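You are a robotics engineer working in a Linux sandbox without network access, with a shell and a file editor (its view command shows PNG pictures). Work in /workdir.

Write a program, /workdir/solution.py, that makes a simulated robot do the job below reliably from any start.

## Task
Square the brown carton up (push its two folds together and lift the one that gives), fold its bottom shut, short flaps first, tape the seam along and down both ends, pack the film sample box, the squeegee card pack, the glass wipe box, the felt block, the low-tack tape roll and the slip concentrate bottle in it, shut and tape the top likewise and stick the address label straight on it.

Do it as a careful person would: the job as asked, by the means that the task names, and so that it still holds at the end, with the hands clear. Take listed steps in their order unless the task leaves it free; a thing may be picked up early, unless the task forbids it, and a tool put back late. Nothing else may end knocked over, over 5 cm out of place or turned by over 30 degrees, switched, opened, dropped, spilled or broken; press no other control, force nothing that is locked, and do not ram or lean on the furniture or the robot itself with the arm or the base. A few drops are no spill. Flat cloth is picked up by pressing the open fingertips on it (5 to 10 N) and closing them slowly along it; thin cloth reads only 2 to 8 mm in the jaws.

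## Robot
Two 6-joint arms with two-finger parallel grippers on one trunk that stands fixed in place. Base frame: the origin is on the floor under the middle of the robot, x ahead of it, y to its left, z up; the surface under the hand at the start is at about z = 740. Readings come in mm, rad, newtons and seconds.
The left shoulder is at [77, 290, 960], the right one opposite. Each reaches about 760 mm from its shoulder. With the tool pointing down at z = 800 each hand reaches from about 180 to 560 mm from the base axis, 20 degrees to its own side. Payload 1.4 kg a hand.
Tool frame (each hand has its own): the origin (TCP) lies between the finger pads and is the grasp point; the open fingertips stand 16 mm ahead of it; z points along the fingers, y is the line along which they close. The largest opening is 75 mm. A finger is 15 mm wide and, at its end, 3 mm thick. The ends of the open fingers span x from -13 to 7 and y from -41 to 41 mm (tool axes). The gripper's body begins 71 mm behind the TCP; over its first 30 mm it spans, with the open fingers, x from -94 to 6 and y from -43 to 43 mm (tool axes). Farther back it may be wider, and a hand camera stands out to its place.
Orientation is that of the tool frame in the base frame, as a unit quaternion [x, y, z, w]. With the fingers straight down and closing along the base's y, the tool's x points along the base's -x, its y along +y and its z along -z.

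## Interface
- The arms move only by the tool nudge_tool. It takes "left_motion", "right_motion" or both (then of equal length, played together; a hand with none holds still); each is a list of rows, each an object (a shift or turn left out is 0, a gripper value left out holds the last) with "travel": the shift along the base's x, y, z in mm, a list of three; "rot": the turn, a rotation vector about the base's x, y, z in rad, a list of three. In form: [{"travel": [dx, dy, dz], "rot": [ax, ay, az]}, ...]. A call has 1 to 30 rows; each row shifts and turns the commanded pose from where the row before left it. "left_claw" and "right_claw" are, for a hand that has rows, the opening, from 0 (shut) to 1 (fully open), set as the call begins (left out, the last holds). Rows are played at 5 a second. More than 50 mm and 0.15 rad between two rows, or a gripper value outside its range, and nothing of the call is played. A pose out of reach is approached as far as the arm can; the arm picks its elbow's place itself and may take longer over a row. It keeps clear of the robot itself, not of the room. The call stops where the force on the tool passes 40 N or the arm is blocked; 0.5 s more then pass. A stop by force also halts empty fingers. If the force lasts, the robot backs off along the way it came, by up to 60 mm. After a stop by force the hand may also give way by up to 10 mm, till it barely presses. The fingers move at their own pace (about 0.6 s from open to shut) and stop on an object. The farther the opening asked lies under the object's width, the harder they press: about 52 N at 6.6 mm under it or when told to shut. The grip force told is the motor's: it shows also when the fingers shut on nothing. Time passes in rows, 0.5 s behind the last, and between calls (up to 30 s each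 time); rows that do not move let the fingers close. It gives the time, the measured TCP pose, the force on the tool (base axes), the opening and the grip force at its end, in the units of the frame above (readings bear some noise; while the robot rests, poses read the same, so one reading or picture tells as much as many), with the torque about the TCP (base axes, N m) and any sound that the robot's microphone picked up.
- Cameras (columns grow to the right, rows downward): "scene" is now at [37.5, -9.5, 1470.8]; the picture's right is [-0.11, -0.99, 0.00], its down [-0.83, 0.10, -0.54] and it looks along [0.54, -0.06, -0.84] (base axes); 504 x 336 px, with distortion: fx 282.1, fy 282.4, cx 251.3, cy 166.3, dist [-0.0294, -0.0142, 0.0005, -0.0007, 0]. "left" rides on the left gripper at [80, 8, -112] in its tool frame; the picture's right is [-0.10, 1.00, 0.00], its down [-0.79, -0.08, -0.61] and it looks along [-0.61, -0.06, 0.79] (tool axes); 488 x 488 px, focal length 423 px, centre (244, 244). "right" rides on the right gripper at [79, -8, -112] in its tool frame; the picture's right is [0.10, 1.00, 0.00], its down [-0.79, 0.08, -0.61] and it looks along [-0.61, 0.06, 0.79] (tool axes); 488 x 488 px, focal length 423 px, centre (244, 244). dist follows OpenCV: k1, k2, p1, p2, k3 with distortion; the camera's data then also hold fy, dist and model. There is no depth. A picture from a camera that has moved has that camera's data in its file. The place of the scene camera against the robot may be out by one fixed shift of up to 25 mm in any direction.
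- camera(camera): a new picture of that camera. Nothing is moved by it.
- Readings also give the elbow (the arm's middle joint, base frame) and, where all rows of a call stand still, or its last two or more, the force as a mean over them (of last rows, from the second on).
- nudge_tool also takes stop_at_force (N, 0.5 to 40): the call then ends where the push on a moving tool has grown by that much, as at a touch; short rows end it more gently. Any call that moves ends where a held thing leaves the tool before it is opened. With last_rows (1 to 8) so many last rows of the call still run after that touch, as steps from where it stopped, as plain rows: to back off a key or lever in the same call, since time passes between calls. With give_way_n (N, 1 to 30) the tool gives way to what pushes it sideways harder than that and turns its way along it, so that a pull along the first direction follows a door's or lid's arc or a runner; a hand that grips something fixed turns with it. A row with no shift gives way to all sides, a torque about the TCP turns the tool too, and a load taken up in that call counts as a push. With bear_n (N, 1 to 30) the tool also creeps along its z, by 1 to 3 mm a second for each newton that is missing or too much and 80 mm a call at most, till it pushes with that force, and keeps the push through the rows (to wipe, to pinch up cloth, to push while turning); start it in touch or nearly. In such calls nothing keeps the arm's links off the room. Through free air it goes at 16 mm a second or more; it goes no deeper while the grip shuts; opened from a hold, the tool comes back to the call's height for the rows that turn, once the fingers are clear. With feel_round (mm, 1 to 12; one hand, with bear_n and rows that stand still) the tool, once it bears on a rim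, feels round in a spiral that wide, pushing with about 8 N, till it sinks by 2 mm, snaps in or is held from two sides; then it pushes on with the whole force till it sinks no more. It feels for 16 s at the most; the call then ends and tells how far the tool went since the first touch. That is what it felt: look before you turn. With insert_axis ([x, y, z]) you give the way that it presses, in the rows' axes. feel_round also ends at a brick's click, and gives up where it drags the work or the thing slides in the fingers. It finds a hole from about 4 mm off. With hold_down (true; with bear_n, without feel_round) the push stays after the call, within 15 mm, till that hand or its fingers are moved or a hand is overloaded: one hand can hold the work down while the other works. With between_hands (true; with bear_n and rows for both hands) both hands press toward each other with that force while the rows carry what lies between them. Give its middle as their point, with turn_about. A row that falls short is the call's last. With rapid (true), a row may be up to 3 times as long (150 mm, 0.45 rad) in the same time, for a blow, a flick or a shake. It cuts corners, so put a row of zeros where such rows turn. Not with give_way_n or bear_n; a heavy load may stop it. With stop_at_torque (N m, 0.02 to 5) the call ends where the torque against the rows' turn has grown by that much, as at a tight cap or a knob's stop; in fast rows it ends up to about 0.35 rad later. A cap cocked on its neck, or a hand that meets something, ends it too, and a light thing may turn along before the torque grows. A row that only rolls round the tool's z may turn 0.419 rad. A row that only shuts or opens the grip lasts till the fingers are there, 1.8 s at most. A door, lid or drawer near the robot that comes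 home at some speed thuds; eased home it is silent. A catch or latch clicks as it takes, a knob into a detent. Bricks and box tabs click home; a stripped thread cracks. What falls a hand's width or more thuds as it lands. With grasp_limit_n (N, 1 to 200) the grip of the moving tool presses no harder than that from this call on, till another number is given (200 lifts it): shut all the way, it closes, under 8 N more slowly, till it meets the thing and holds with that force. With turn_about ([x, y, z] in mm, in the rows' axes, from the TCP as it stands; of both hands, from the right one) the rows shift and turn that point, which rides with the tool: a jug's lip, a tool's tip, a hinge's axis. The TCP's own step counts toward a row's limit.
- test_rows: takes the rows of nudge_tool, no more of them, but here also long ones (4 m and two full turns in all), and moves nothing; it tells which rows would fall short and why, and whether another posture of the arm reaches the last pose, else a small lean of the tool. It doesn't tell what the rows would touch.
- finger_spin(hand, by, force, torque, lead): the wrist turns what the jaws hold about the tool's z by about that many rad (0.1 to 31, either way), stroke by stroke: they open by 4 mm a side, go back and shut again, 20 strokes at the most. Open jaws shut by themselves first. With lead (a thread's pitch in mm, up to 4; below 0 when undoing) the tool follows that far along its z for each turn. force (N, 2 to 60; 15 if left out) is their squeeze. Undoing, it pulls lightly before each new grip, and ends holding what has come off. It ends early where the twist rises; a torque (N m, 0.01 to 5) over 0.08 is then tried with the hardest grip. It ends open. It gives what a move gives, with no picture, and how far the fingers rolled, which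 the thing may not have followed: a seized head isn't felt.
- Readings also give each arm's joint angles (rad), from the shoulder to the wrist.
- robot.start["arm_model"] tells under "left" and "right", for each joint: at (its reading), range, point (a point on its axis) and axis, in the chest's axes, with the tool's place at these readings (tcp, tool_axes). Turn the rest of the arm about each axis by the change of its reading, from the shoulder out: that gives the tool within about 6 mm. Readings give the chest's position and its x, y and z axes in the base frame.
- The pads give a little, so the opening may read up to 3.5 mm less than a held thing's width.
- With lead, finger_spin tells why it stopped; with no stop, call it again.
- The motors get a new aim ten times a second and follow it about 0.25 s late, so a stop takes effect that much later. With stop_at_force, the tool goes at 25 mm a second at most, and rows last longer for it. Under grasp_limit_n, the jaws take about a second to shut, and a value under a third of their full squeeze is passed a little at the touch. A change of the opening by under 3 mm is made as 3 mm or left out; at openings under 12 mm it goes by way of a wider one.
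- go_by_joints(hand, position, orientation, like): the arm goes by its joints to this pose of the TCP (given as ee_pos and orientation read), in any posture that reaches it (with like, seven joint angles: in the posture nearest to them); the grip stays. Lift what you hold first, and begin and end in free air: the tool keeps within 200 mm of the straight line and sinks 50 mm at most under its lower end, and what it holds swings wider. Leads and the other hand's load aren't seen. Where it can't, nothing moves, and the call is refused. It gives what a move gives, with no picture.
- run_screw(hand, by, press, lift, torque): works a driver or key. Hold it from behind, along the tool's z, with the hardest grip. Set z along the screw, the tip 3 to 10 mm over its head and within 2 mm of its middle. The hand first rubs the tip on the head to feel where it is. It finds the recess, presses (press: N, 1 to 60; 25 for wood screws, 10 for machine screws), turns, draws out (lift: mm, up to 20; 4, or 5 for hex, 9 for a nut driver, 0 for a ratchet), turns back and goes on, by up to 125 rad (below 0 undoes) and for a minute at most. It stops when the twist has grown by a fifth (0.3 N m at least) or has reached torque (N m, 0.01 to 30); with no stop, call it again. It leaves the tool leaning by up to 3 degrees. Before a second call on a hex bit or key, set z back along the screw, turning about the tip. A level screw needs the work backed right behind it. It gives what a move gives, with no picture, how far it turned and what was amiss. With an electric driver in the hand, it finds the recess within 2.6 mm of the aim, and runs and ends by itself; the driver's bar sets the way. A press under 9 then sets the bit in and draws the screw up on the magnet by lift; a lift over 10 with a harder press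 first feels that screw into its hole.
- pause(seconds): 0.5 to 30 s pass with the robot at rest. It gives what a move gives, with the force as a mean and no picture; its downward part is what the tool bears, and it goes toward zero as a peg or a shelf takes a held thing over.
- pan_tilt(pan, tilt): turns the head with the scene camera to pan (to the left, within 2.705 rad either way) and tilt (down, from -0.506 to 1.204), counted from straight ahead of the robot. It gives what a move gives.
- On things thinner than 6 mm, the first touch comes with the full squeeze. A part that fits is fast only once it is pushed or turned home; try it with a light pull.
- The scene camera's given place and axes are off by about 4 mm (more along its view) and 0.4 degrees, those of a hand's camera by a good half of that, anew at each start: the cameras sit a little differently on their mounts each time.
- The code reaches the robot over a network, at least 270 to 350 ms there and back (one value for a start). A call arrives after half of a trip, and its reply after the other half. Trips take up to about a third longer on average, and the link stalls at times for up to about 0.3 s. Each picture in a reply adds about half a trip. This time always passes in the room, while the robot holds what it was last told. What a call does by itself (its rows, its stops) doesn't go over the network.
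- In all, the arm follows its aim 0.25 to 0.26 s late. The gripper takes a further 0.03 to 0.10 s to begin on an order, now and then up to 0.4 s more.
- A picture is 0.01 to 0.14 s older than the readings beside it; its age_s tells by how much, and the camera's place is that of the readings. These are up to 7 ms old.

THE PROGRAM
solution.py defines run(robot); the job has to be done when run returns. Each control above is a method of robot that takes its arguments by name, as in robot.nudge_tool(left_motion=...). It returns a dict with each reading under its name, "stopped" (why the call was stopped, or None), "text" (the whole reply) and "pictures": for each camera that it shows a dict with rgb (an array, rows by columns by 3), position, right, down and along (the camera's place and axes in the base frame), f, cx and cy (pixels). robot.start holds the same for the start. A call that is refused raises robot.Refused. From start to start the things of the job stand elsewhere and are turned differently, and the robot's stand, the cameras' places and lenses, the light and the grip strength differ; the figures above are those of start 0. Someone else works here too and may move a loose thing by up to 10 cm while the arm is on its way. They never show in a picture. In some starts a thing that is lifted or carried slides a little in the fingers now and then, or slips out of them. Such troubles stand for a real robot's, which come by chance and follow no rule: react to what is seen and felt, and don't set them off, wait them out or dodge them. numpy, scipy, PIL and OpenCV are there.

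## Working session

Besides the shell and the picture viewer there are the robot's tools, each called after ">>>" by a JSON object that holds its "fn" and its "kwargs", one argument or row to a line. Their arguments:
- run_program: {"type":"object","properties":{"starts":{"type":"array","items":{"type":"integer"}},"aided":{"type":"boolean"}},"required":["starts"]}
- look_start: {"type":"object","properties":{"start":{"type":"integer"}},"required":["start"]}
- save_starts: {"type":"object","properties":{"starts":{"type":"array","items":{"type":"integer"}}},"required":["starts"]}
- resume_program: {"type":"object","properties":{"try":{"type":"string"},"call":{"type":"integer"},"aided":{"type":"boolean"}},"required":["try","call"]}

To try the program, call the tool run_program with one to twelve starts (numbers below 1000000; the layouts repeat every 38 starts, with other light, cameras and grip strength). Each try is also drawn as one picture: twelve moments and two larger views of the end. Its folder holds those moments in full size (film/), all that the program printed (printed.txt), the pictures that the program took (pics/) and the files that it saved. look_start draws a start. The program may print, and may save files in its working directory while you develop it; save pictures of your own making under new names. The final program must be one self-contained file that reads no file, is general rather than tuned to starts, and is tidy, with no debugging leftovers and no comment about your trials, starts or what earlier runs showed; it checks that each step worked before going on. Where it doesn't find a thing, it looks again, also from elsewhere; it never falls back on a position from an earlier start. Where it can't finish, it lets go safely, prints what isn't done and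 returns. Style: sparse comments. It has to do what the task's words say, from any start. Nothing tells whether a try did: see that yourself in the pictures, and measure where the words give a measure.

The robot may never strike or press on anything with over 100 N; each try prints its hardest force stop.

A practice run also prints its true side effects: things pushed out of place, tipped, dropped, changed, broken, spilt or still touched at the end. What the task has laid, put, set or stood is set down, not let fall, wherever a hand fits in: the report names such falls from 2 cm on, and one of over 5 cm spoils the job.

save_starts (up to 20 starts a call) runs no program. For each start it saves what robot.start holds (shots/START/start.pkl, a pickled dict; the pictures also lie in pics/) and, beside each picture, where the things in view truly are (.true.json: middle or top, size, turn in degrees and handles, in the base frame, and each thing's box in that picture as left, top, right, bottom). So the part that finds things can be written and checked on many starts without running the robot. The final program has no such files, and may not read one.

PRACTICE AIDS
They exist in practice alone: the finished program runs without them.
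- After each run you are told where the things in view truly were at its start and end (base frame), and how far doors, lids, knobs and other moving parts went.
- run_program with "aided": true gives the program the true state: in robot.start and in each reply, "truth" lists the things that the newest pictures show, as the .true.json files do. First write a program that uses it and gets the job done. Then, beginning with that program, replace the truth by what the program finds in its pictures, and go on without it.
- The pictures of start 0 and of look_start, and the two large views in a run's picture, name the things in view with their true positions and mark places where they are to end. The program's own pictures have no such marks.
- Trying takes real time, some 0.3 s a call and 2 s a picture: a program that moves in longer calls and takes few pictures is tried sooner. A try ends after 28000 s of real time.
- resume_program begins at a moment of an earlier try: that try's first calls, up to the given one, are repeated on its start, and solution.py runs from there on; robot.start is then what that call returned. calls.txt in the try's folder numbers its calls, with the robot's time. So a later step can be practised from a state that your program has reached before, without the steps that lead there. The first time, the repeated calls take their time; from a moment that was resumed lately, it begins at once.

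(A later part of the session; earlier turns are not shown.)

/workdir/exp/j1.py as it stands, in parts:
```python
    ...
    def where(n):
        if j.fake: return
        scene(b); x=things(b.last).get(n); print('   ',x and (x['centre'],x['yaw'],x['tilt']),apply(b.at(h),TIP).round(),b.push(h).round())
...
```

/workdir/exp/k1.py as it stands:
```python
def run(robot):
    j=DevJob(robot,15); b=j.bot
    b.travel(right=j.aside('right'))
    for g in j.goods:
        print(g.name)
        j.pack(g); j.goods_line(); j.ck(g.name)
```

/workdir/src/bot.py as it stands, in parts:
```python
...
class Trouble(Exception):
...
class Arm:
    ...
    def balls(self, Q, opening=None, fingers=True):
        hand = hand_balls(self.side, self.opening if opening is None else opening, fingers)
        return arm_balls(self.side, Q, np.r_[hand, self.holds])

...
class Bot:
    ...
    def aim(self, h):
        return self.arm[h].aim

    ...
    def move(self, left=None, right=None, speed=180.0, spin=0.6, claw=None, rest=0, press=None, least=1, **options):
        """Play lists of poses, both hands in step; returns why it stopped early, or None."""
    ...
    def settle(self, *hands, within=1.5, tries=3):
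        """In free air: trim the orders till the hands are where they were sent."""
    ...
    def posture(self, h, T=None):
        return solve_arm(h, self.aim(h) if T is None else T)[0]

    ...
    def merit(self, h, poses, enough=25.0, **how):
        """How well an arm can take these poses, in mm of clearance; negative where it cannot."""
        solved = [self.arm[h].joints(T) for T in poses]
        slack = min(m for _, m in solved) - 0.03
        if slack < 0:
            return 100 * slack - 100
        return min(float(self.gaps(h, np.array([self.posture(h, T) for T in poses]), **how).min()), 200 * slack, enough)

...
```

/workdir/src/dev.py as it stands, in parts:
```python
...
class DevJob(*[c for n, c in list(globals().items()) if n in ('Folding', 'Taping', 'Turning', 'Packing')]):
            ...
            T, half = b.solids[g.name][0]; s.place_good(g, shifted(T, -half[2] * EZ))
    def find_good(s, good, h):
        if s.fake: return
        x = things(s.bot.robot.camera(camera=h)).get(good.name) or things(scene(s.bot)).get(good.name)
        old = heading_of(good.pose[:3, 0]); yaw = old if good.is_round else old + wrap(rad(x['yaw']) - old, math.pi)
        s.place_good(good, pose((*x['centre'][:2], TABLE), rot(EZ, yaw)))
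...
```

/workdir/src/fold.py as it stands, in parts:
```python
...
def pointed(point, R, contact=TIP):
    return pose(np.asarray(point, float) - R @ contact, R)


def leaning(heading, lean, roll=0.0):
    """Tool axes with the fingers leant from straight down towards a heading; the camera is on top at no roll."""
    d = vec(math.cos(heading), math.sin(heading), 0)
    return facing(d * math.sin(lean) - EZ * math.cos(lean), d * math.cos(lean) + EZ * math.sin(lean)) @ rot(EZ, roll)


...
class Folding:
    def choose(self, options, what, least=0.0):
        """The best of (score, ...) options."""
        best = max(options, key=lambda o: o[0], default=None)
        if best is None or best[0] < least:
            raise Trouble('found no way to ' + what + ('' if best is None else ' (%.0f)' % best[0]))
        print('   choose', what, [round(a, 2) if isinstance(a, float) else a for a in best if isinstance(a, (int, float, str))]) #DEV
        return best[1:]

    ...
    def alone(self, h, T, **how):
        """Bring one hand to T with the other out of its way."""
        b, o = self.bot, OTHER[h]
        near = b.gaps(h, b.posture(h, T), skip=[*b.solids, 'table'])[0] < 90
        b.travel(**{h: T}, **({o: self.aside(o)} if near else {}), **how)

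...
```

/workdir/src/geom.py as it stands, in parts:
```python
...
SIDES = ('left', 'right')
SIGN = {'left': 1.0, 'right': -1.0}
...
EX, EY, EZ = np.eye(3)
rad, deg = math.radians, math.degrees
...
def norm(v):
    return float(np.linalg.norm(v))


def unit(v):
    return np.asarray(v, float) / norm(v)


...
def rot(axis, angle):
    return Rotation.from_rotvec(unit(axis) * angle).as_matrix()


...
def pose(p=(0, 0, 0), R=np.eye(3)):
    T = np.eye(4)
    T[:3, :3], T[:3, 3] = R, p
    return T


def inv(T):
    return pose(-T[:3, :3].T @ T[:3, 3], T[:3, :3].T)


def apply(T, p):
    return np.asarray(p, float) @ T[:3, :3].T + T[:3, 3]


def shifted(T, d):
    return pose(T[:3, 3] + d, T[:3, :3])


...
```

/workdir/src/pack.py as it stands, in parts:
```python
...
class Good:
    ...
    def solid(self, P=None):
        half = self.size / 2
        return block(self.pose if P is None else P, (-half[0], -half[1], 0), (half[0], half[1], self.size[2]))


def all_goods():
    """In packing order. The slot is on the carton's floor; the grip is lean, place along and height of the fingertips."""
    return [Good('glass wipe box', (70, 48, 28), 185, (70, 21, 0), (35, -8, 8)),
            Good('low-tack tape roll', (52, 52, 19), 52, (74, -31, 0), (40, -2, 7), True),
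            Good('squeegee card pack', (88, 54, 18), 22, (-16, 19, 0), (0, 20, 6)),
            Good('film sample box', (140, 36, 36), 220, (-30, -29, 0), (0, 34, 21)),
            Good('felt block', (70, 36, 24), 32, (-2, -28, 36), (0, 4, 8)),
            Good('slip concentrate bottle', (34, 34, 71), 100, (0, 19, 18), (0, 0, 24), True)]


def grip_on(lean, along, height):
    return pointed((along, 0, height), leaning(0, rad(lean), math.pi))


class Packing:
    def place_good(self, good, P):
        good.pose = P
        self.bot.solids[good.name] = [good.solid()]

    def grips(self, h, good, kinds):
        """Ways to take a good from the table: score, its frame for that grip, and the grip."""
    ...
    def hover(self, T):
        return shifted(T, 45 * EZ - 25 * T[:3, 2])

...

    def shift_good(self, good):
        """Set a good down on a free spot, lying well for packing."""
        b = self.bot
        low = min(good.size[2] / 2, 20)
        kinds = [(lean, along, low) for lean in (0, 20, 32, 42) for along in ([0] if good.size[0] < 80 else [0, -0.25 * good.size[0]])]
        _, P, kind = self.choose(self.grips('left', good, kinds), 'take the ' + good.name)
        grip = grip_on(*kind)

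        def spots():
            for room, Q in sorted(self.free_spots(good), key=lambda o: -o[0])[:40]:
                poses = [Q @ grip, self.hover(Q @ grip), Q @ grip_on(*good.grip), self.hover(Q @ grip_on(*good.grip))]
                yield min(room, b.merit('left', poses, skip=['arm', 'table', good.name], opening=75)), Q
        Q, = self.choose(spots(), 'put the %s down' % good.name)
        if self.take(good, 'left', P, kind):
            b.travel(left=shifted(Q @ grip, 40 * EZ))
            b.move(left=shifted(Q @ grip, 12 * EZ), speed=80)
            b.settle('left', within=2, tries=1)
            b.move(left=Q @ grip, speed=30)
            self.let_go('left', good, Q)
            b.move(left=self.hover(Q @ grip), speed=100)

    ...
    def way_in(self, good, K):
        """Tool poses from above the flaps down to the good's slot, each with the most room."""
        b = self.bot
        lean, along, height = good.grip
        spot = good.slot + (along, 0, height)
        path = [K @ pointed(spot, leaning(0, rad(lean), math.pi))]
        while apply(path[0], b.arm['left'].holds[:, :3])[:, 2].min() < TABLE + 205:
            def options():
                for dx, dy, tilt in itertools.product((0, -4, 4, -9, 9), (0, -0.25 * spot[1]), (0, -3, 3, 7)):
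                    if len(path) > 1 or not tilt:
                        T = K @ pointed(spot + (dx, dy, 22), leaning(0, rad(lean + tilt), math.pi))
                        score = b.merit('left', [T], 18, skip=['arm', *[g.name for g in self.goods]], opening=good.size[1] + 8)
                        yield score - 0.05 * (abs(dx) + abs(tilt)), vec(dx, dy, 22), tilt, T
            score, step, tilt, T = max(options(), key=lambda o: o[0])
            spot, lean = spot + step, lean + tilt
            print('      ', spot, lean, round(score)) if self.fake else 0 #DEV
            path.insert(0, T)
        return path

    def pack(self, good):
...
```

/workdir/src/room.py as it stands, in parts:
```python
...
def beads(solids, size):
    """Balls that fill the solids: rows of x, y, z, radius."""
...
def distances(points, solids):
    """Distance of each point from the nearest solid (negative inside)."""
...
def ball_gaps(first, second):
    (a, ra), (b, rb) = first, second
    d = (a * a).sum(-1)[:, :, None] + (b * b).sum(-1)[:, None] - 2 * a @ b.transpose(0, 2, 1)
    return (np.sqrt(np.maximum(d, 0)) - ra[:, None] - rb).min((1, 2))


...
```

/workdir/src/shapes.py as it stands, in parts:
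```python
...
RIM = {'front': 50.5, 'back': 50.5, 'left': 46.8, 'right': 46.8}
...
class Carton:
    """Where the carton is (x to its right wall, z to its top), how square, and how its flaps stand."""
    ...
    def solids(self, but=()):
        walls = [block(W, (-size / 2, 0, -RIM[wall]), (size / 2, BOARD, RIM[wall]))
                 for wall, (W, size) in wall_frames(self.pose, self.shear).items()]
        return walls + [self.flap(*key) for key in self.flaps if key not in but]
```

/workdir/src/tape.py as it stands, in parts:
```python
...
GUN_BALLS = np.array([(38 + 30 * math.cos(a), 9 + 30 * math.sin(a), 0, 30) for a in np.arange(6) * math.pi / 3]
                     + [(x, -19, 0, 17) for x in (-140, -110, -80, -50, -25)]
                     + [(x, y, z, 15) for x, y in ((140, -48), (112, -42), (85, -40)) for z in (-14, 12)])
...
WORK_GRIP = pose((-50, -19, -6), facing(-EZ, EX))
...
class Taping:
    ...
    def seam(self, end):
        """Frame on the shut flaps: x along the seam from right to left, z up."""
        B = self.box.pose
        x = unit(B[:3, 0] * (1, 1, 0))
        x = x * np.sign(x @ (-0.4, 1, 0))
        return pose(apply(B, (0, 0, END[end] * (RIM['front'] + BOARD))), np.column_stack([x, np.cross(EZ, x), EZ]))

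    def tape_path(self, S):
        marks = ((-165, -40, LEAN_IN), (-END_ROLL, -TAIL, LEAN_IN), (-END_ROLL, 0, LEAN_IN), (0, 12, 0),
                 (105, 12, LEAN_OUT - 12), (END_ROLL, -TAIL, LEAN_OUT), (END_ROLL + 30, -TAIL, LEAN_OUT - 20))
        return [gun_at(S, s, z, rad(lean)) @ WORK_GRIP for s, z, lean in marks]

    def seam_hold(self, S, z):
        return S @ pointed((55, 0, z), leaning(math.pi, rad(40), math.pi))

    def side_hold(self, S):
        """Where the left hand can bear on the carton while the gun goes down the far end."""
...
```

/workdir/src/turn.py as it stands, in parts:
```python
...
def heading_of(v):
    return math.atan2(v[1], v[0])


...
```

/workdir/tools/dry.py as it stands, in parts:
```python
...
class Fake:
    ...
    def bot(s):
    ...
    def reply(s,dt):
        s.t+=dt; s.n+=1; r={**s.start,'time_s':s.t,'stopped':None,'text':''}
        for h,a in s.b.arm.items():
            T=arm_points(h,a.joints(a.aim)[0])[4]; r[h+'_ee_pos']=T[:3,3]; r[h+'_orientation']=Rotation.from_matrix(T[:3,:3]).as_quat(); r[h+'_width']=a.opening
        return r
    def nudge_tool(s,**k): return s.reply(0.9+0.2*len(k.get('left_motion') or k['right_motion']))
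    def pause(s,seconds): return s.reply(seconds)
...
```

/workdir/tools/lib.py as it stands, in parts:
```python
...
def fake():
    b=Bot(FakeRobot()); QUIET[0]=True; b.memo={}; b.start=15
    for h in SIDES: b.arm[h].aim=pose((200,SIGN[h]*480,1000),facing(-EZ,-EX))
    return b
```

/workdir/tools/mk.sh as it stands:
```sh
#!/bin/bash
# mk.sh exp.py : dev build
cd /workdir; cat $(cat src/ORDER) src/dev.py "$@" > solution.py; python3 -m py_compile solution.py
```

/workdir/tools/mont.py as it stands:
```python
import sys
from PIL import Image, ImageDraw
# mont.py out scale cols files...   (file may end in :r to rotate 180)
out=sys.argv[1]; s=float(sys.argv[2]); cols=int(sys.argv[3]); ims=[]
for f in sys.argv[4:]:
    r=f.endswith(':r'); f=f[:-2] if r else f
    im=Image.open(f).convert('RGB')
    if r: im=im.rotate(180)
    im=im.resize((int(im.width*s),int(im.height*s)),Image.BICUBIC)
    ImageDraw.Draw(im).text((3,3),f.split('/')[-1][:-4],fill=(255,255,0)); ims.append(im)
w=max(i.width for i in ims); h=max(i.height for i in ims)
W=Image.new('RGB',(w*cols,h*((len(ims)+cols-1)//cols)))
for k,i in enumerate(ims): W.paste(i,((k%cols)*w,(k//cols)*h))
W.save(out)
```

```bash
cd /workdir; python3 - <<'E'
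s=open('src/pack.py').read()
s=s.replace('''    def shift_good(self, good):
        """Set a good down on a free spot, lying well for packing."""
        b = self.bot
        low = min(good.size[2] / 2, 20)
        kinds = [(lean, along, low) for lean in (0, 20, 32, 42) for along in ([0] if good.size[0] < 80 else [0, -0.25 * good.size[0]])]
        _, P, kind = self.choose(self.grips('left', good, kinds), 'take the ' + good.name)
        grip = grip_on(*kind)
''','''    def any_grip(self, good):
        length, _, height = good.size
        kinds = itertools.product((0, 20, 32, 42), [0] if length < 80 else [0, -0.25 * length], [max(7, height / 3)])
        return max(self.grips('left', good, list(kinds)), key=lambda o: o[0])

    def lane(self, good):
        """Places on the table along which a good can slide to where the left hand reaches down."""
        start = good.pose[:3, 3]
        grid = start + 20.0 * np.stack(np.meshgrid(np.arange(-20, 6), np.arange(-15, 30), [0], indexing='ij'), -1)[:, :, 0]
        body = beads([good.solid()], 30)[:, :3] - start
        others = [s for name, group in self.bot.solids.items() if name != good.name for s in group]
        room = distances(grid[:, :, None] + body, others).min(-1) - 18
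        reach = [np.linalg.norm(grid[..., :2] - (60, SIGN[h] * 300), axis=-1) for h in SIDES]
        toll = 1 + np.clip(20 - room, 0, 40) ** 2 / 60 + 30 * (np.minimum(*reach) > 725)
        value = np.where((reach[0] < 465) & (room > 20) & (grid[..., 0] > 340), 0.0, 1e4)
        steps = np.hypot(*np.mgrid[-1:2, -1:2])
        for _ in range(70):
            value = np.minimum(value, ndimage.grey_erosion(value, structure=-steps, mode='nearest') + toll)
        cell, cells = np.array((20, 15)), []
        value = np.pad(value, 1, constant_values=1e5)
        while value[cell[0] + 1, cell[1] + 1] > 0 and len(cells) < 40:
            cell = cell + np.unravel_index(np.argmin(value[cell[0]:cell[0] + 3, cell[1]:cell[1] + 3] + steps), (3, 3)) - 1
            cells.append(grid[tuple(cell)])
        return np.array(cells)

    def drag(self, good):
        """Draw a good that is hard to reach nearer, with a fingertip on its top."""
        b = self.bot
        lane = self.lane(good)
        if not len(lane):
            raise Trouble('found no way to take the ' + good.name)

        def top():
            onward = unit(lane[min(2, len(lane) - 1)] - good.pose[:3, 3])
            return good.pose[:3, 3] + (good.size[2] + 3) * EZ - onward * (19 if good.is_round else 0.2 * good.size[1])

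        def options():
            for h, lean, roll, veer in itertools.product(SIDES, (35, 48, 60), (180, 120, -120), (0, 20, -20)):
                def touch(spot):
                    return pointed(spot, leaning(heading_of(spot - (60, SIGN[h] * 300, 0)) + rad(veer), rad(lean), rad(roll)))
                if b.merit(h, [touch(top()), shifted(touch(top()), 35 * EZ)], skip=['arm', good.name], opening=0) > 2:
                    path = (touch(top() + spot - good.pose[:3, 3]) for spot in lane)
                    path = list(itertools.takewhile(lambda T: b.merit(h, [T], skip=['arm', good.name], opening=0) > 0, path))
                    yield len(path) + 4 * (h == 'left') - 0.01 * (lean + abs(veer)) if path else -1, h, touch(top()), path
        h, T, path = self.choose(options(), 'reach the ' + good.name)
        self.alone(h, shifted(T, 35 * EZ), claw={h: 0})
        before = good.pose[:3, 3]
        self.find_good(good, h)
        off = good.pose[:3, 3] - before
        if norm(off) > 15:
            return
        b.move(**{h: shifted(T, off + 12 * EZ)}, speed=60)
        b.settle(h)
        b.move(**{h: shifted(T, off)}, speed=30)
        b.move(press={h: -4.5 * EZ}, least=3)
        b.move(**{h: [shifted(U, off) for U in path]}, speed=50)
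        b.move(press={h: np.zeros(3)}, least=2)
        b.move(**{h: shifted(b.aim(h), 35 * EZ)}, speed=80)
        self.place_good(good, shifted(good.pose, path[-1][:3, 3] - T[:3, 3]))
        self.find_good(good, h)

    def shift_good(self, good):
        """Set a good down on a free spot, lying well for packing."""
        b = self.bot
        score, _, P, kind = self.any_grip(good)
        if score < -6:
            return self.drag(good)
        grip = grip_on(*kind)
''')
open('src/pack.py','w').write(s)
E
tools/mk.sh exp/k1.py; python3 tools/dry.py ck/15_456.2*
```

```text
glass wipe box
   choose reach the glass wipe box [9.65, 'left']
   choose put the glass wipe box down [25.0]
   choose put the glass wipe box down [25.0]
   choose put the glass wipe box down [25.0]
   choose put the glass wipe box down [25.0]
   choose put the glass wipe box down [25.0]Traceback (most recent call last):
  File "/workdir/tools/dry.py", line 24, in <module>
    F=Fake(); t=time.time(); run(F); print('dry: %d calls, %.0f s sim, %.1f s cpu'%(F.n,F.t,time.time()-t))
                             ~~~^^^
  File "<string>", line 1432, in run
  File "<string>", line 1214, in pack
  File "<string>", line 1191, in way_in
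    return umr_minimum(a, axis, None, out, keepdims, initial, where)
ValueError: zero-size array to reduction operation minimum which has no identity
```

```bash
cd /workdir; python3 - <<'E'
s=open('tools/dry.py').read()
s=s.replace("r[h+'_width']=a.opening","r[h+'_width']=max(s.claw.get(h,a.opening),s.w if s.firm else 0)")
s=s.replace("def nudge_tool(s,**k): return","""claw={}; w=0; firm=False
    def nudge_tool(s,**k):
        s.claw.update({h:75*k[h+'_claw'] for h in SIDES if h+'_claw' in k}); s.firm=k.get('grasp_limit_n',25 if s.firm else 200)<200
        return""")
open('tools/dry.py','w').write(s)
s=open('src/dev.py').read()
s=s.replace("""    def find_good(s, good, h):
        if s.fake: return
""","""    def find_good(s, good, h):
        if s.fake: s.bot.robot.w = good.size[1] - 1; return
""")
open('src/dev.py','w').write(s)
E
tools/mk.sh exp/k1.py; python3 tools/dry.py ck/15_456.2*
```

```text
glass wipe box
   choose reach the glass wipe box [9.65, 'left']
   choose put the glass wipe box down [25.0]
       [62.  15.8 30. ] 35 1
       [58.  11.8 52. ] 32 4
       [54.   8.9 74. ] 29 5
       [54.   6.6 96. ] 26 8
       [ 45.   5. 118.] 23 13
       [ 41.   5. 140.] 23 18
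       [ 41.   5. 162.] 23 18
       [ 41.   5. 184.] 23 18
       [ 41.   5. 206.] 23 18
       [ 41.   5. 228.] 23 18
low-tack tape roll
       [ 72.  -23.2  29. ] 40 -7
       [ 72.  -17.4  51. ] 40 -1
       [ 72.  -13.1  73. ] 40 5
       [68.  -9.8 95. ] 37 9
       [ 64.   -7.4 117. ] 34 10
       [ 55.   -7.4 139. ] 34 18
       [ 55.   -7.4 161. ] 34 18
       [ 55.   -7.4 183. ] 34 18
       [ 55.   -7.4 205. ] 34 18
squeegee card pack
       [ 4.  14.2 28. ] 0 1
       [ 4.  10.7 50. ] 0 4
       [ 4.  8. 72.] 0 6
       [ 4.  6. 94.] 0 7
       [  4.    4.5 116. ] 0 11
       [  4.    3.4 138. ] 0 18
       [  4.    3.4 160. ] 0 18
       [  4.    3.4 182. ] 3 18
       [  4.    3.4 204. ] 6 18
film sample box
       [  4.  -21.8  43. ] 0 3
       [ 13.  -16.3  65. ] 7 8
       [ 13.  -12.2  87. ] 10 15
       [ 17.   -9.2 109. ] 10 18
       [ 17.   -9.2 131. ] 10 18
       [ 17.   -9.2 153. ] 10 18
       [ 17.   -9.2 175. ] 10 18
       [ 17.   -9.2 197. ] 10 18
       [ 17.   -9.2 219. ] 10 18
       [ 17.   -9.2 241. ] 13 18
felt block
       [  2. -21.  66.] 0 5
       [  2.  -15.8  88. ] 3 12
       [  2.  -11.8 110. ] 3 17
       [  2.  -11.8 132. ] 3 18
       [  2.  -11.8 154. ] 3 18
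       [  2.  -11.8 176. ] 3 18
       [  2.  -11.8 198. ] 6 18
       [  2.  -11.8 220. ] 9 18
slip concentrate bottle
   choose put the slip concentrate bottle down [25.0]
       [ 0.  14.2 64. ] 0 10
       [-4.  10.7 86. ] 0 13
       [ -4.   8. 108.] 0 15
       [ -4.   8. 130.] 0 18
       [ -4.   8. 152.] 0 18
       [ -4.   8. 174.] 0 18
       [ -4.   6. 196.] 3 18
       [ -4.   6. 218.] 10 18
dry: 95 calls, 220 s sim, 6.7 s cpu
```

```bash
cd /workdir; sed -i 's/(0, -0.25 \* spot\[1\]), (0, -3, 3, 7))/(0, -0.25 * spot[1] * (len(path) > 2)), (0, -3, 3, 7))/; /print(.      ., spot, lean/d' src/pack.py; tools/mk.sh exp/k1.py; python3 tools/dry.py ck/15_456.2* | tail -1
```

```text
dry: 95 calls, 218 s sim, 6.7 s cpu
```

>>> {"fn": "resume_program", "kwargs": {
  "try": "runs/046_start15",
  "call": 263,
  "aided": true
}}

```text
start 15: the program ran to its end; ended at 805 s after 214 calls; force stops 0; side effects: none; picture: runs/048_start15/film.png
truly, at the start (base frame, mm): brown carton middle [445.0, 35.0, 742.0], turned -90.0 degrees; film sample box middle [599.0, 401.0, 758.0], turned -113.0 degrees; brown carton inside top [400.0, 35.0, 818.0], turned -90.0 degrees; squeegee card pack middle [481.0, 327.0, 749.0], turned 11.0 degrees; glass wipe box middle [629.0, 127.0, 754.0], turned 49.0 degrees; felt block middle [365.0, 252.0, 752.0], turned 155.0 degrees; low-tack tape roll middle [314.0, 398.0, 749.0], turned 112.0 degrees; slip concentrate bottle middle [697.0, 279.0, 775.0], turned -142.0 degrees; brown carton left bottom flap middle [360.0, 70.0, 748.0], turned to 0.0 degrees (shut 90.0, open 0.0); brown carton back bottom flap middle [356.0, -115.0, 751.0], turned to 0.0 degrees (shut 90.0, open 0.0); brown carton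 front bottom flap middle [356.0, 35.0, 742.0], turned to 0.0 degrees (shut 90.0, open 0.0); brown carton left wall middle [445.0, 70.0, 748.0], turned to 2.0 degrees (shut 90.0, open 0.0); brown carton back wall middle [445.0, -115.0, 751.0], turned to 178.0 degrees (shut 90.0, open 0.0); brown carton left top flap middle [530.0, 70.0, 748.0], turned to 0.0 degrees (shut 90.0, open 0.0); brown carton front top flap middle [534.0, 35.0, 742.0], turned to 0.0 degrees (shut 90.0, open 0.0); brown carton back top flap middle [534.0, -115.0, 751.0], turned to 0.0 degrees (shut 90.0, open 0.0)
truly, at the end (base frame, mm): brown carton middle [333.0, -44.0, 792.0], turned 143.0 degrees; film sample box middle [337.0, 14.0, 765.0], turned -38.0 degrees; squeegee card pack middle [377.0, 43.0, 755.0], turned -37.0 degrees; glass wipe box middle [445.0, 1.0, 761.0], turned -36.0 degrees; felt block middle [359.0, -6.0, 795.0], turned 143.0 degrees; low-tack tape roll middle [426.0, -48.0, 757.0], turned 14.0 degrees; slip concentrate bottle middle [391.0, 34.0, 799.0], turned -153.0 degrees; address label middle [630.0, -285.0, 815.0], turned -90.0 degrees; brown carton back top flap middle [420.0, 81.0, 881.0], turned to 1.4 degrees (shut 90.0, open 0.0); brown carton front top flap middle [331.0, -46.0, 881.0], turned to -3.6 degrees (shut 90.0, open 0.0); brown carton right top flap middle [287.0, 86.0, 877.0], turned to -0.0 degrees (shut 90.0, open 0.0); brown carton left top flap middle [466.0, -49.0, 877.0], turned to -0.2 degrees (shut 90.0, open 0.0); brown carton back wall middle [420.0, 82.0, 792.0], turned to 92.6 degrees (shut 90.0, open 0.0); brown carton right wall middle [287.0, 86.0, 792.0], turned to 87.4 degrees (shut 90.0, open 0.0); brown carton left wall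 middle [466.0, -49.0, 792.0], turned to 87.4 degrees (shut 90.0, open 0.0); brown carton back bottom flap middle [397.0, 51.0, 742.0], turned to 90.0 degrees (shut 90.0, open 0.0)
truly, parts that move: brown carton left bottom flap turns from 90 (shut) to 0 (open) degrees: 0 at the start, 0 to 92.9 on the way, 89.9 at the end; brown carton back bottom flap turns from 90 (shut) to 0 (open) degrees: 0 at the start, 0 to 90.3 on the way, 90 at the end; brown carton front bottom flap turns from 90 (shut) to 0 (open) degrees: 0 at the start, 0 to 90.3 on the way, 90.2 at the end; brown carton left wall turns from 90 (shut) to 0 (open) degrees: 2 at the start, 2 to 87.4 on the way, 87.4 at the end; brown carton back wall turns from 90 (shut) to 0 (open) degrees: 178 at the start, 92.6 to 178 on the way, 92.6 at the end; brown carton left top flap turns from 90 (shut) to 0 (open) degrees: 0 at the start, -0.2 to 1 on the way, -0.2 at the end; brown carton front top flap turns from 90 (shut) to 0 (open) degrees: 0 at the start, -8.1 to 1.4 on the way, -3.6 at the end; brown carton back top flap turns from 90 (shut) to 0 (open) degrees: 0 at the start, 0 to 1.5 on the way, 1.4 at the end
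yaw141 sh87 Bb90 Fb90 Lb89 Rb91 | l e5,-1,5 F0,-1,1 r e-8,7,-2 F0,0,-2 
   >> [602.9] the left forearm leant on something, up to 5 N
survey 607s box 380,26,792 yaw141 sh87 Ft-3 | l e-1,2,-5 F0,0,-2 r e-8,7,-2 F0,0,-2 
     glas [65 28  2] y0 t0; low- [ 80 -24   2] y51 t0; sque [-15  19   1] y0 t3
CK squeegee card pack 607.4 call +88
film sample box
gripped w35.5 621s box 380,26,792 yaw141 sh87 Bb90 Rb89 | l e0,1,0 F0,0,1 r e-8,7,-2 F0,0,-2 
survey 622s box 380,26,792 yaw141 sh87 Bb90 Rb89 | l e-2,0,-9 F0,1,-2 r e-8,7,-2 F0,0,-2 
in 639s box 380,26,792 yaw141 sh87 Bb90 Lb89 Rb89 Ft-3 | l e0,0,4 F0,0,2 r e-8,7,-2 F0,0,-2 
survey 646s box 378,24,792 yaw141 sh87 Ft-3 | l e3,3,-5 F1,0,-2 r e-8,8,-2 F0,0,-2 
     glas [65 28  2] y0 t0; low- [ 80 -24   2] y51 t0; sque [-14  19   1] y0 t3; film [-28 -28   2] y0 t0
CK film sample box 645.9 call +110
felt block
gripped w0.0 664s box 378,24,792 yaw141 sh87 Bb90 Lb89 Rb89 | l e-1,-1,-2 F0,1,-2 r e-8,8,-2 F0,0,-2 
   choose reach the felt block [4.45, 'left']
   choose reach the felt block [4.45, 'left']
   choose put the felt block down [25.0]
gripped w35.9 712s box 378,20,792 yaw143 sh87 Bb90 Lb89 Rb89 | l e-2,1,-4 F0,0,-3 r e-8,8,-2 F0,0,-2 
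gripped w35.5 729s box 378,20,792 yaw143 sh87 Bb90 Lb89 Rb89 | l e-3,0,-3 F0,0,-2 r e-8,8,-2 F0,0,-2 
survey 731s box 378,20,792 yaw143 sh87 Bb90 Lb89 Rb89 | l e0,0,-3 F0,0,-2 r e-8,8,-2 F0,0,-2 
in 742s box 378,20,792 yaw143 sh87 Bb90 Lb89 Rb89 Ft-3 | l e-1,-1,2 F0,0,0 r e-8,8,-2 F0,0,-2 
survey 748s box 376,18,792 yaw143 sh87 Bb90 Ft-3 | l e2,0,-3 F0,0,-1 r e-8,8,-2 F0,0,-2 
     glas [65 27  2] y1 t0; low- [ 80 -23   2] y51 t0; sque [-14  20   1] y0 t3; film [-29 -28   2] y0 t0; felt [  1 -30  38] y0 t0
CK felt block 748.3 call +181
slip concentrate bottle
   choose put the slip concentrate bottle down [25.0]
gripped w32.8 761s box 376,18,792 yaw143 sh87 Bb90 Lb89 | l e0,0,-3 F1,0,-1 r e-8,8,-2 F0,0,-2 
gripped w32.8 784s box 376,18,792 yaw143 sh87 Bb90 Lb89 Rb89 | l e-1,2,-1 F0,0,-2 r e-8,8,-2 F0,0,-1 
survey 786s box 376,18,792 yaw143 sh87 Bb90 Lb89 Rb89 Ft-3 | l e1,2,-1 F0,0,-1 r e-8,8,-2 F0,0,-1 
in 798s box 376,18,792 yaw143 sh87 Bb90 Lb89 Rb89 Ft-3 | l e1,2,-1 F0,0,0 r e-8,8,-2 F0,0,-1 
survey 804s box 376,18,792 yaw143 sh87 Bb90 Ft-3 | l e1,2,-5 F0,0,-2 r e-8,8,-2 F0,0,-2 
     glas [65 27  2] y1 t0; low- [ 80 -23   2] y51 t0; sque [-14  20   1] y0 t3; film [-29 -28   2] y0 t0; felt [  1 -30  38] y0 t0; slip [ 2 21 18] y64 t3
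CK slip concentrate bottle 804.4 call +214
```

```bash
cd /workdir; head -32 runs/048_start15/printed.txt | cut -c1-150; ls runs/048_start15/pics | tr '\n' ' ' | tail -c 1500
```

```text
survey 456s box 379,37,792 yaw140 sh87 Fb90 Ft-3 | l e-2,-1,0 F0,1,0 r e-4,-3,9 F0,0,-2 
glass wipe box
   choose reach the glass wipe box [9.65, 'left']
   choose put the glass wipe box down [25.0]
gripped w46.8 491s box 379,37,792 yaw140 sh87 Bb90 Lb92 Rb91 | l e-1,1,-3 F0,0,-1 r e-7,6,-2 F0,0,-1 
gripped w46.4 512s box 379,37,792 yaw140 sh87 Bb90 Rb91 | l e-1,-1,-2 F2,1,-3 r e-7,7,-2 F0,0,-1 
survey 514s box 379,37,792 yaw140 sh87 Bb90 Rb91 | l e1,0,-1 F2,1,-2 r e-7,7,-2 F0,0,-1 
in 527s box 379,37,792 yaw140 sh87 Bb90 Fb90 Lb90 Rb91 | l e0,0,0 F0,0,0 r e-7,7,-2 F0,0,-2 
survey 534s box 380,37,792 yaw140 sh87 Ft-3 | l e1,1,-3 F0,0,-1 r e-7,7,-2 F0,0,-2 
     glas [70 22  2] y0 t0
CK glass wipe box 533.5 call +46
low-tack tape roll
gripped w49.5 549s box 380,37,792 yaw140 sh87 Bb90 Rb91 | l e-1,0,-2 F1,1,-3 r e-8,7,-2 F0,0,-2 
survey 551s box 380,37,792 yaw140 sh87 Bb90 Rb91 | l e4,0,1 F0,0,0 r e-8,7,-2 F0,0,-2 
in 566s box 381,28,792 yaw140 sh87 Bb90 Fb90 Lb89 Rb91 Ft-3 | l e14,-13,24 F-2,3,7 r e-8,7,-2 F0,0,-2 
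survey 572s box 378,24,792 yaw141 sh87 Fb90 Lb89 Ft-3 | l e0,-3,-4 F1,-1,-1 r e-8,7,-2 F0,0,-2 
     glas [63 27  1] y0 t0; low- [ 80 -23   2] y51 t0
CK low-tack tape roll 571.9 call +67
squeegee card pack
gripped w52.6 585s box 378,24,792 yaw141 sh87 Bb90 Rb91 | l e0,0,-1 F0,1,-1 r e-8,7,-2 F0,0,-2 
survey 587s box 378,24,792 yaw141 sh87 Bb90 Rb91 | l e1,1,-3 F0,1,-1 r e-8,7,-2 F0,0,-2 
in 601s box 378,24,792 yaw141 sh87 Bb90 Fb90 Lb89 Rb91 | l e5,-1,5 F0,-1,1 r e-8,7,-2 F0,0,-2 
   >> [602.9] the left forearm leant on something, up to 5 N
survey 607s box 380,26,792 yaw141 sh87 Ft-3 | l e-1,2,-5 F0,0,-2 r e-8,7,-2 F0,0,-2 
     glas [65 28  2] y0 t0; low- [ 80 -24   2] y51 t0; sque [-15  19   1] y0 t3
CK squeegee card pack 607.4 call +88
film sample box
gripped w35.5 621s box 380,26,792 yaw141 sh87 Bb90 Rb89 | l e0,1,0 F0,0,1 r e-8,7,-2 F0,0,-2 
survey 622s box 380,26,792 yaw141 sh87 Bb90 Rb89 | l e-2,0,-9 F0,1,-2 r e-8,7,-2 F0,0,-2 
in 639s box 380,26,792 yaw141 sh87 Bb90 Lb89 Rb89 Ft-3 | l e0,0,4 F0,0,2 r e-8,7,-2 F0,0,-2 
survey 646s box 378,24,792 yaw141 sh87 Ft-3 | l e3,3,-5 F1,0,-2 r e-8,8,-2 F0,0,-2 
     glas [65 28  2] y0 t0; low- [ 80 -24   2] y51 t0; sque [-14  19   1] y0 t3; film [-28 -28   2] y0 t0
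313_scene.json 313_scene.png 314_scene.json 314_scene.png 315_scene.json 315_scene.png 318_left.json 318_left.png 328_left.json 328_left.png 331_left.json 331_left.png 335_scene.json 335_scene.png 345_left.json 345_left.png 350_scene.json 350_scene.png 352_scene.json 352_scene.png 357_scene.json 357_scene.png 360_scene.json 360_scene.png 363_left.json 363_left.png 370_scene.json 370_scene.png 372_scene.json 372_scene.png 378_scene.json 378_scene.png 381_scene.json 381_scene.png 383_left.json 383_left.png 390_scene.json 390_scene.png 392_scene.json 392_scene.png 399_scene.json 399_scene.png 402_scene.json 402_scene.png 407_left.json 407_left.png 411_scene.json 411_scene.png 413_scene.json 413_scene.png 421_scene.json 421_scene.png 424_scene.json 424_scene.png 429_left.json 429_left.png 436_scene.json 436_scene.png 442_left.json 442_left.png 444_left.json 444_left.png 454_left.json 454_left.png 456_left.json 456_left.png 467_left.json 467_left.png 469_left.json 469_left.png 473_scene.json 473_scene.png 482_left.json 482_left.png 486_scene.json 486_scene.png 488_scene.json 488_scene.png 493_scene.json 493_scene.png 496_scene.json 496_scene.png 498_left.json 498_left.png 503_scene.json 503_scene.png 512_left.json 512_left.png 518_scene.json 518_scene.png 520_scene.json 520_scene.png 526_scene.json 526_scene.png 529_scene.json 529_scene.png 
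```

```bash
cd /workdir; rm -f v/a.png; P=runs/048_start15/pics; python3 tools/mont.py v/a.png 1.0 4 $P/424_scene.png $P/429_left.png $P/436_scene.png $P/442_left.png $P/378_scene.png $P/363_left.png $P/498_left.png $P/529_scene.png
```

```text
(no output)
```

View /workdir/v/a.png

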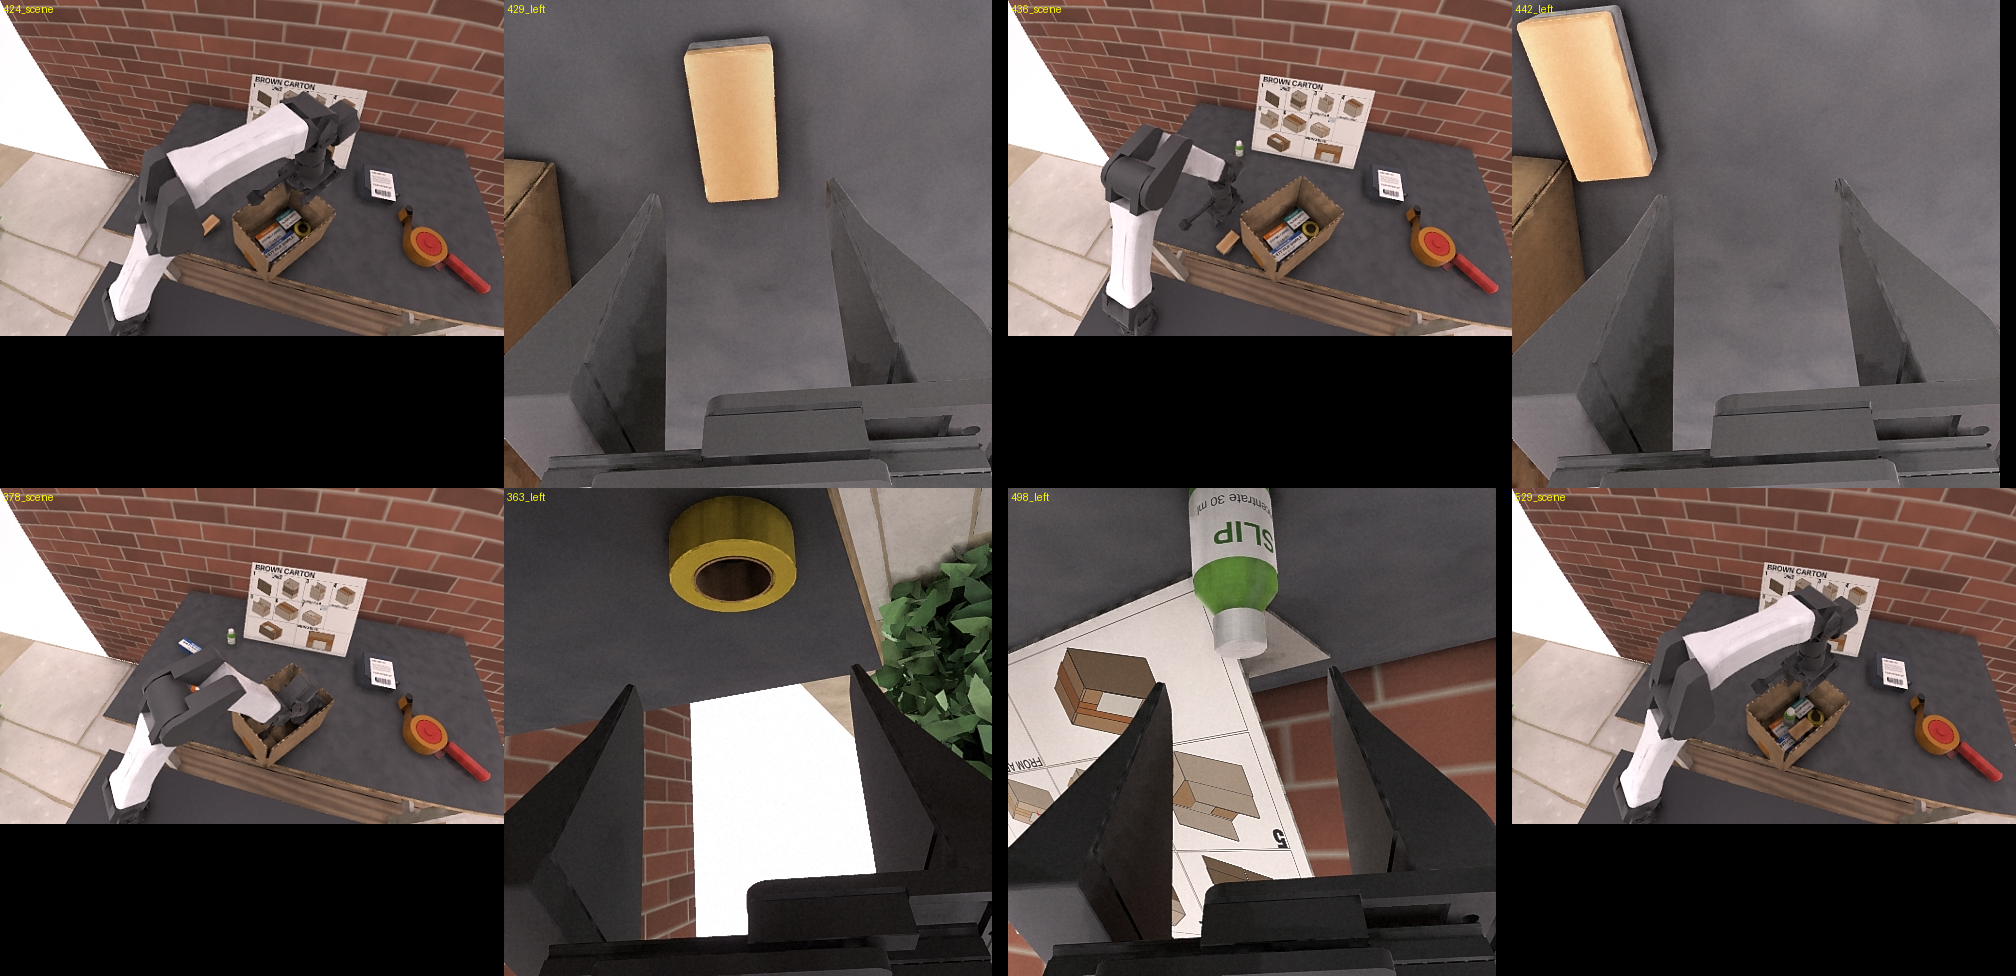

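```bash
cd /workdir
python3 - <<'E'
s=open('src/pack.py').read()
s=s.replace("return shifted(T, 45 * EZ - 25 * T[:3, 2])","return shifted(T, 8 * EZ - 62 * T[:3, 2])")
s=s.replace("(70, 21, 0), (35, -8, 8)","(70, 23, 0), (35, -8, 8)").replace("(74, -31, 0), (40, -2, 7)","(72, -31, 0), (35, -5, 7)").replace("(-16, 19, 0), (0, 20, 6)","(-18, 20, 0), (8, 30, 6)")
s=s.replace("""        path = [K @ pointed(spot, leaning(0, rad(lean), math.pi))]
""","""        cant = rot(EX, math.asin(np.sign(spot[1]) * max(0, abs(spot[1]) + good.size[1] / 2 - 42) / 80))
        path = [K @ pointed(spot + 3 * EZ, cant @ leaning(0, rad(lean), math.pi))]
""").replace("T = K @ pointed(spot + (dx, dy, 22), leaning(0, rad(lean + tilt), math.pi))","T = K @ pointed(spot + (dx, dy, 22), cant @ leaning(0, rad(lean + tilt), math.pi))")
open('src/pack.py','w').write(s)
E
cat > /tmp/s7.py <<'E'
exec(open('/workdir/tools/lib.py').read())
class J(Folding,Taping,Turning,Packing): pass
j=J(); j.bot=b=fake(); j.goods=all_goods(); j.fake=True
arm=b.arm['right']; arm.load=(4.3, apply(inv(WORK_GRIP), (20, 0, 0))); arm.opening=22
arm.holds = np.c_[apply(inv(WORK_GRIP), GUN_BALLS[:, :3]), GUN_BALLS[:, 3]]
for end,z in (('bottom',866),('top',794)):
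  print(end)
  for psi in (122,130,138,146):
    for x in (380,410,440):
        o=[]
        for y in (-90,-60,-30,0,30):
            j.box=Carton(pose((x,y,z),rot(EZ,rad(psi))@(np.column_stack([-EX,EY,-EZ]) if end=='bottom' else np.eye(3))),rad(88))
            for w in RIM: j.box.flaps[w,end]=rad(90)
            b.solids={'carton':j.box.solids()}
            S=j.seam(end); P=j.tape_path(S)
            m1=b.merit('right',P,skip=['arm','carton'])
            m2=b.merit('left',[j.seam_hold(S,k) for k in (80,0)],skip=['arm','carton'],opening=64)
            g=ball_gaps(arm.balls(np.array([b.posture('right',T) for T in P[:4]])),b.arm['left'].balls(b.posture('left',j.seam_hold(S,0)),26)).min()
            m3=max(r[0] for r in j.side_hold(S))
            o.append('%4d%4d%4d%4d'%(m1,m2,g,m3))
        print(psi,x,' |'.join(o))
E
python3 /tmp/s7.py
```

```text
bottom
122 380    6  25  30   6 |   4  25  30   6 |   3  25  30   6 |   2  25  30  -1 |   0  25  30 -21
122 410   25  25  30   6 |  23  25  30   6 |  20  25  30   5 |  19  25  30  -4 |  14  25  30 -13
122 440   25  25  30   6 |  25  25  30   6 |  25  25  30   2 |  25  25  30  -7 |  25  25  30 -16
130 380   -1  25  30  22 |  -3  25  30  11 |  -5  25  30   6 |  -6  25  30   6 |  -8  25  30   4
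130 410   21  25  30  19 |  17  25  30   6 |  14  25  30   6 |  13  25  30   6 |   9  25  30   5
130 440   25  25  30   6 |  25  25  30   6 |  25  25  30   6 |  25  25  30   6 |  25  25  30   3
138 380  -11  25  30  23 | -11  25  30  23 | -12  25  30  22 | -13  25  30  11 | -14  25  30   6
138 410   18  25  30  23 |  15  25  30  23 |  10  25  30  22 |   8  25  30   7 |   5  25  30   6
138 440   25  25  30  22 |  25  25  30  22 |  25  25  30  19 |  25  25  30   6 |  25  25  30   6
146 380   -2  25  30  24 | -16  25  30  24 | -16  25  30  24 | -16  25  30  24 | -16  25  30  21
146 410   20  25  30  23 |  13  25  30  24 |  10  25  30  24 |   8  25  30  23 |   5  25  30  22
146 440   25  25  30  23 |  25  25  30  23 |  25  25  30  23 |  25  25  30  23 |  25  25  30  22
top
122 380    7  25  30   9 |   4  25  30   6 |   0  25  30   8 |  -7  25  30   8 |  -9  25  30   6
122 410   25  25  30   6 |  22  25  30   6 |  14  25  30   6 |   8  25  30   8 |   6  25  30   6
122 440   25  25  30   6 |  25  25  30   6 |  25  25  30   6 |  24  25  30   3 |  22  25  30   0
130 380   -1  25  30  23 |  -4  25  30  22 |  -5  25  30  16 |  -6  25  30   8 | -13  25  30   8
130 410   21  25  30  22 |  17  25  30  22 |  14  25  30  12 |   8  25  30   8 |   1  25  30   8
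130 440   25  25  30  22 |  25  25  30  12 |  25  25  30   6 |  22  25  30   6 |  17  25  30   7
138 380  -11  25  30  24 | -11  25  30  24 | -12  25  30  23 | -13  25  30  22 | -14  25  30   8
138 410   17  25  30  24 |  15  25  30  23 |  10  25  30  22 |   7  25  30  21 |   5  25  30   9
138 440   20  25  30  23 |  25  25  30  23 |  25  25  30  22 |  25  25  30  22 |  20  25  30  10
146 380   -2  25  30  24 | -16  25  30  24 | -16  25  30  24 | -16  25  30  24 | -16  25  30  23
146 410    3  25  30  24 |  12  25  30  24 |  10  25  30  24 |   8  25  30  24 |   5  25  30  22
146 440    5  25  30  24 |  14  25  30  24 |  25  25  30  24 |  25  25  30  23 |  25  25  30  22
```

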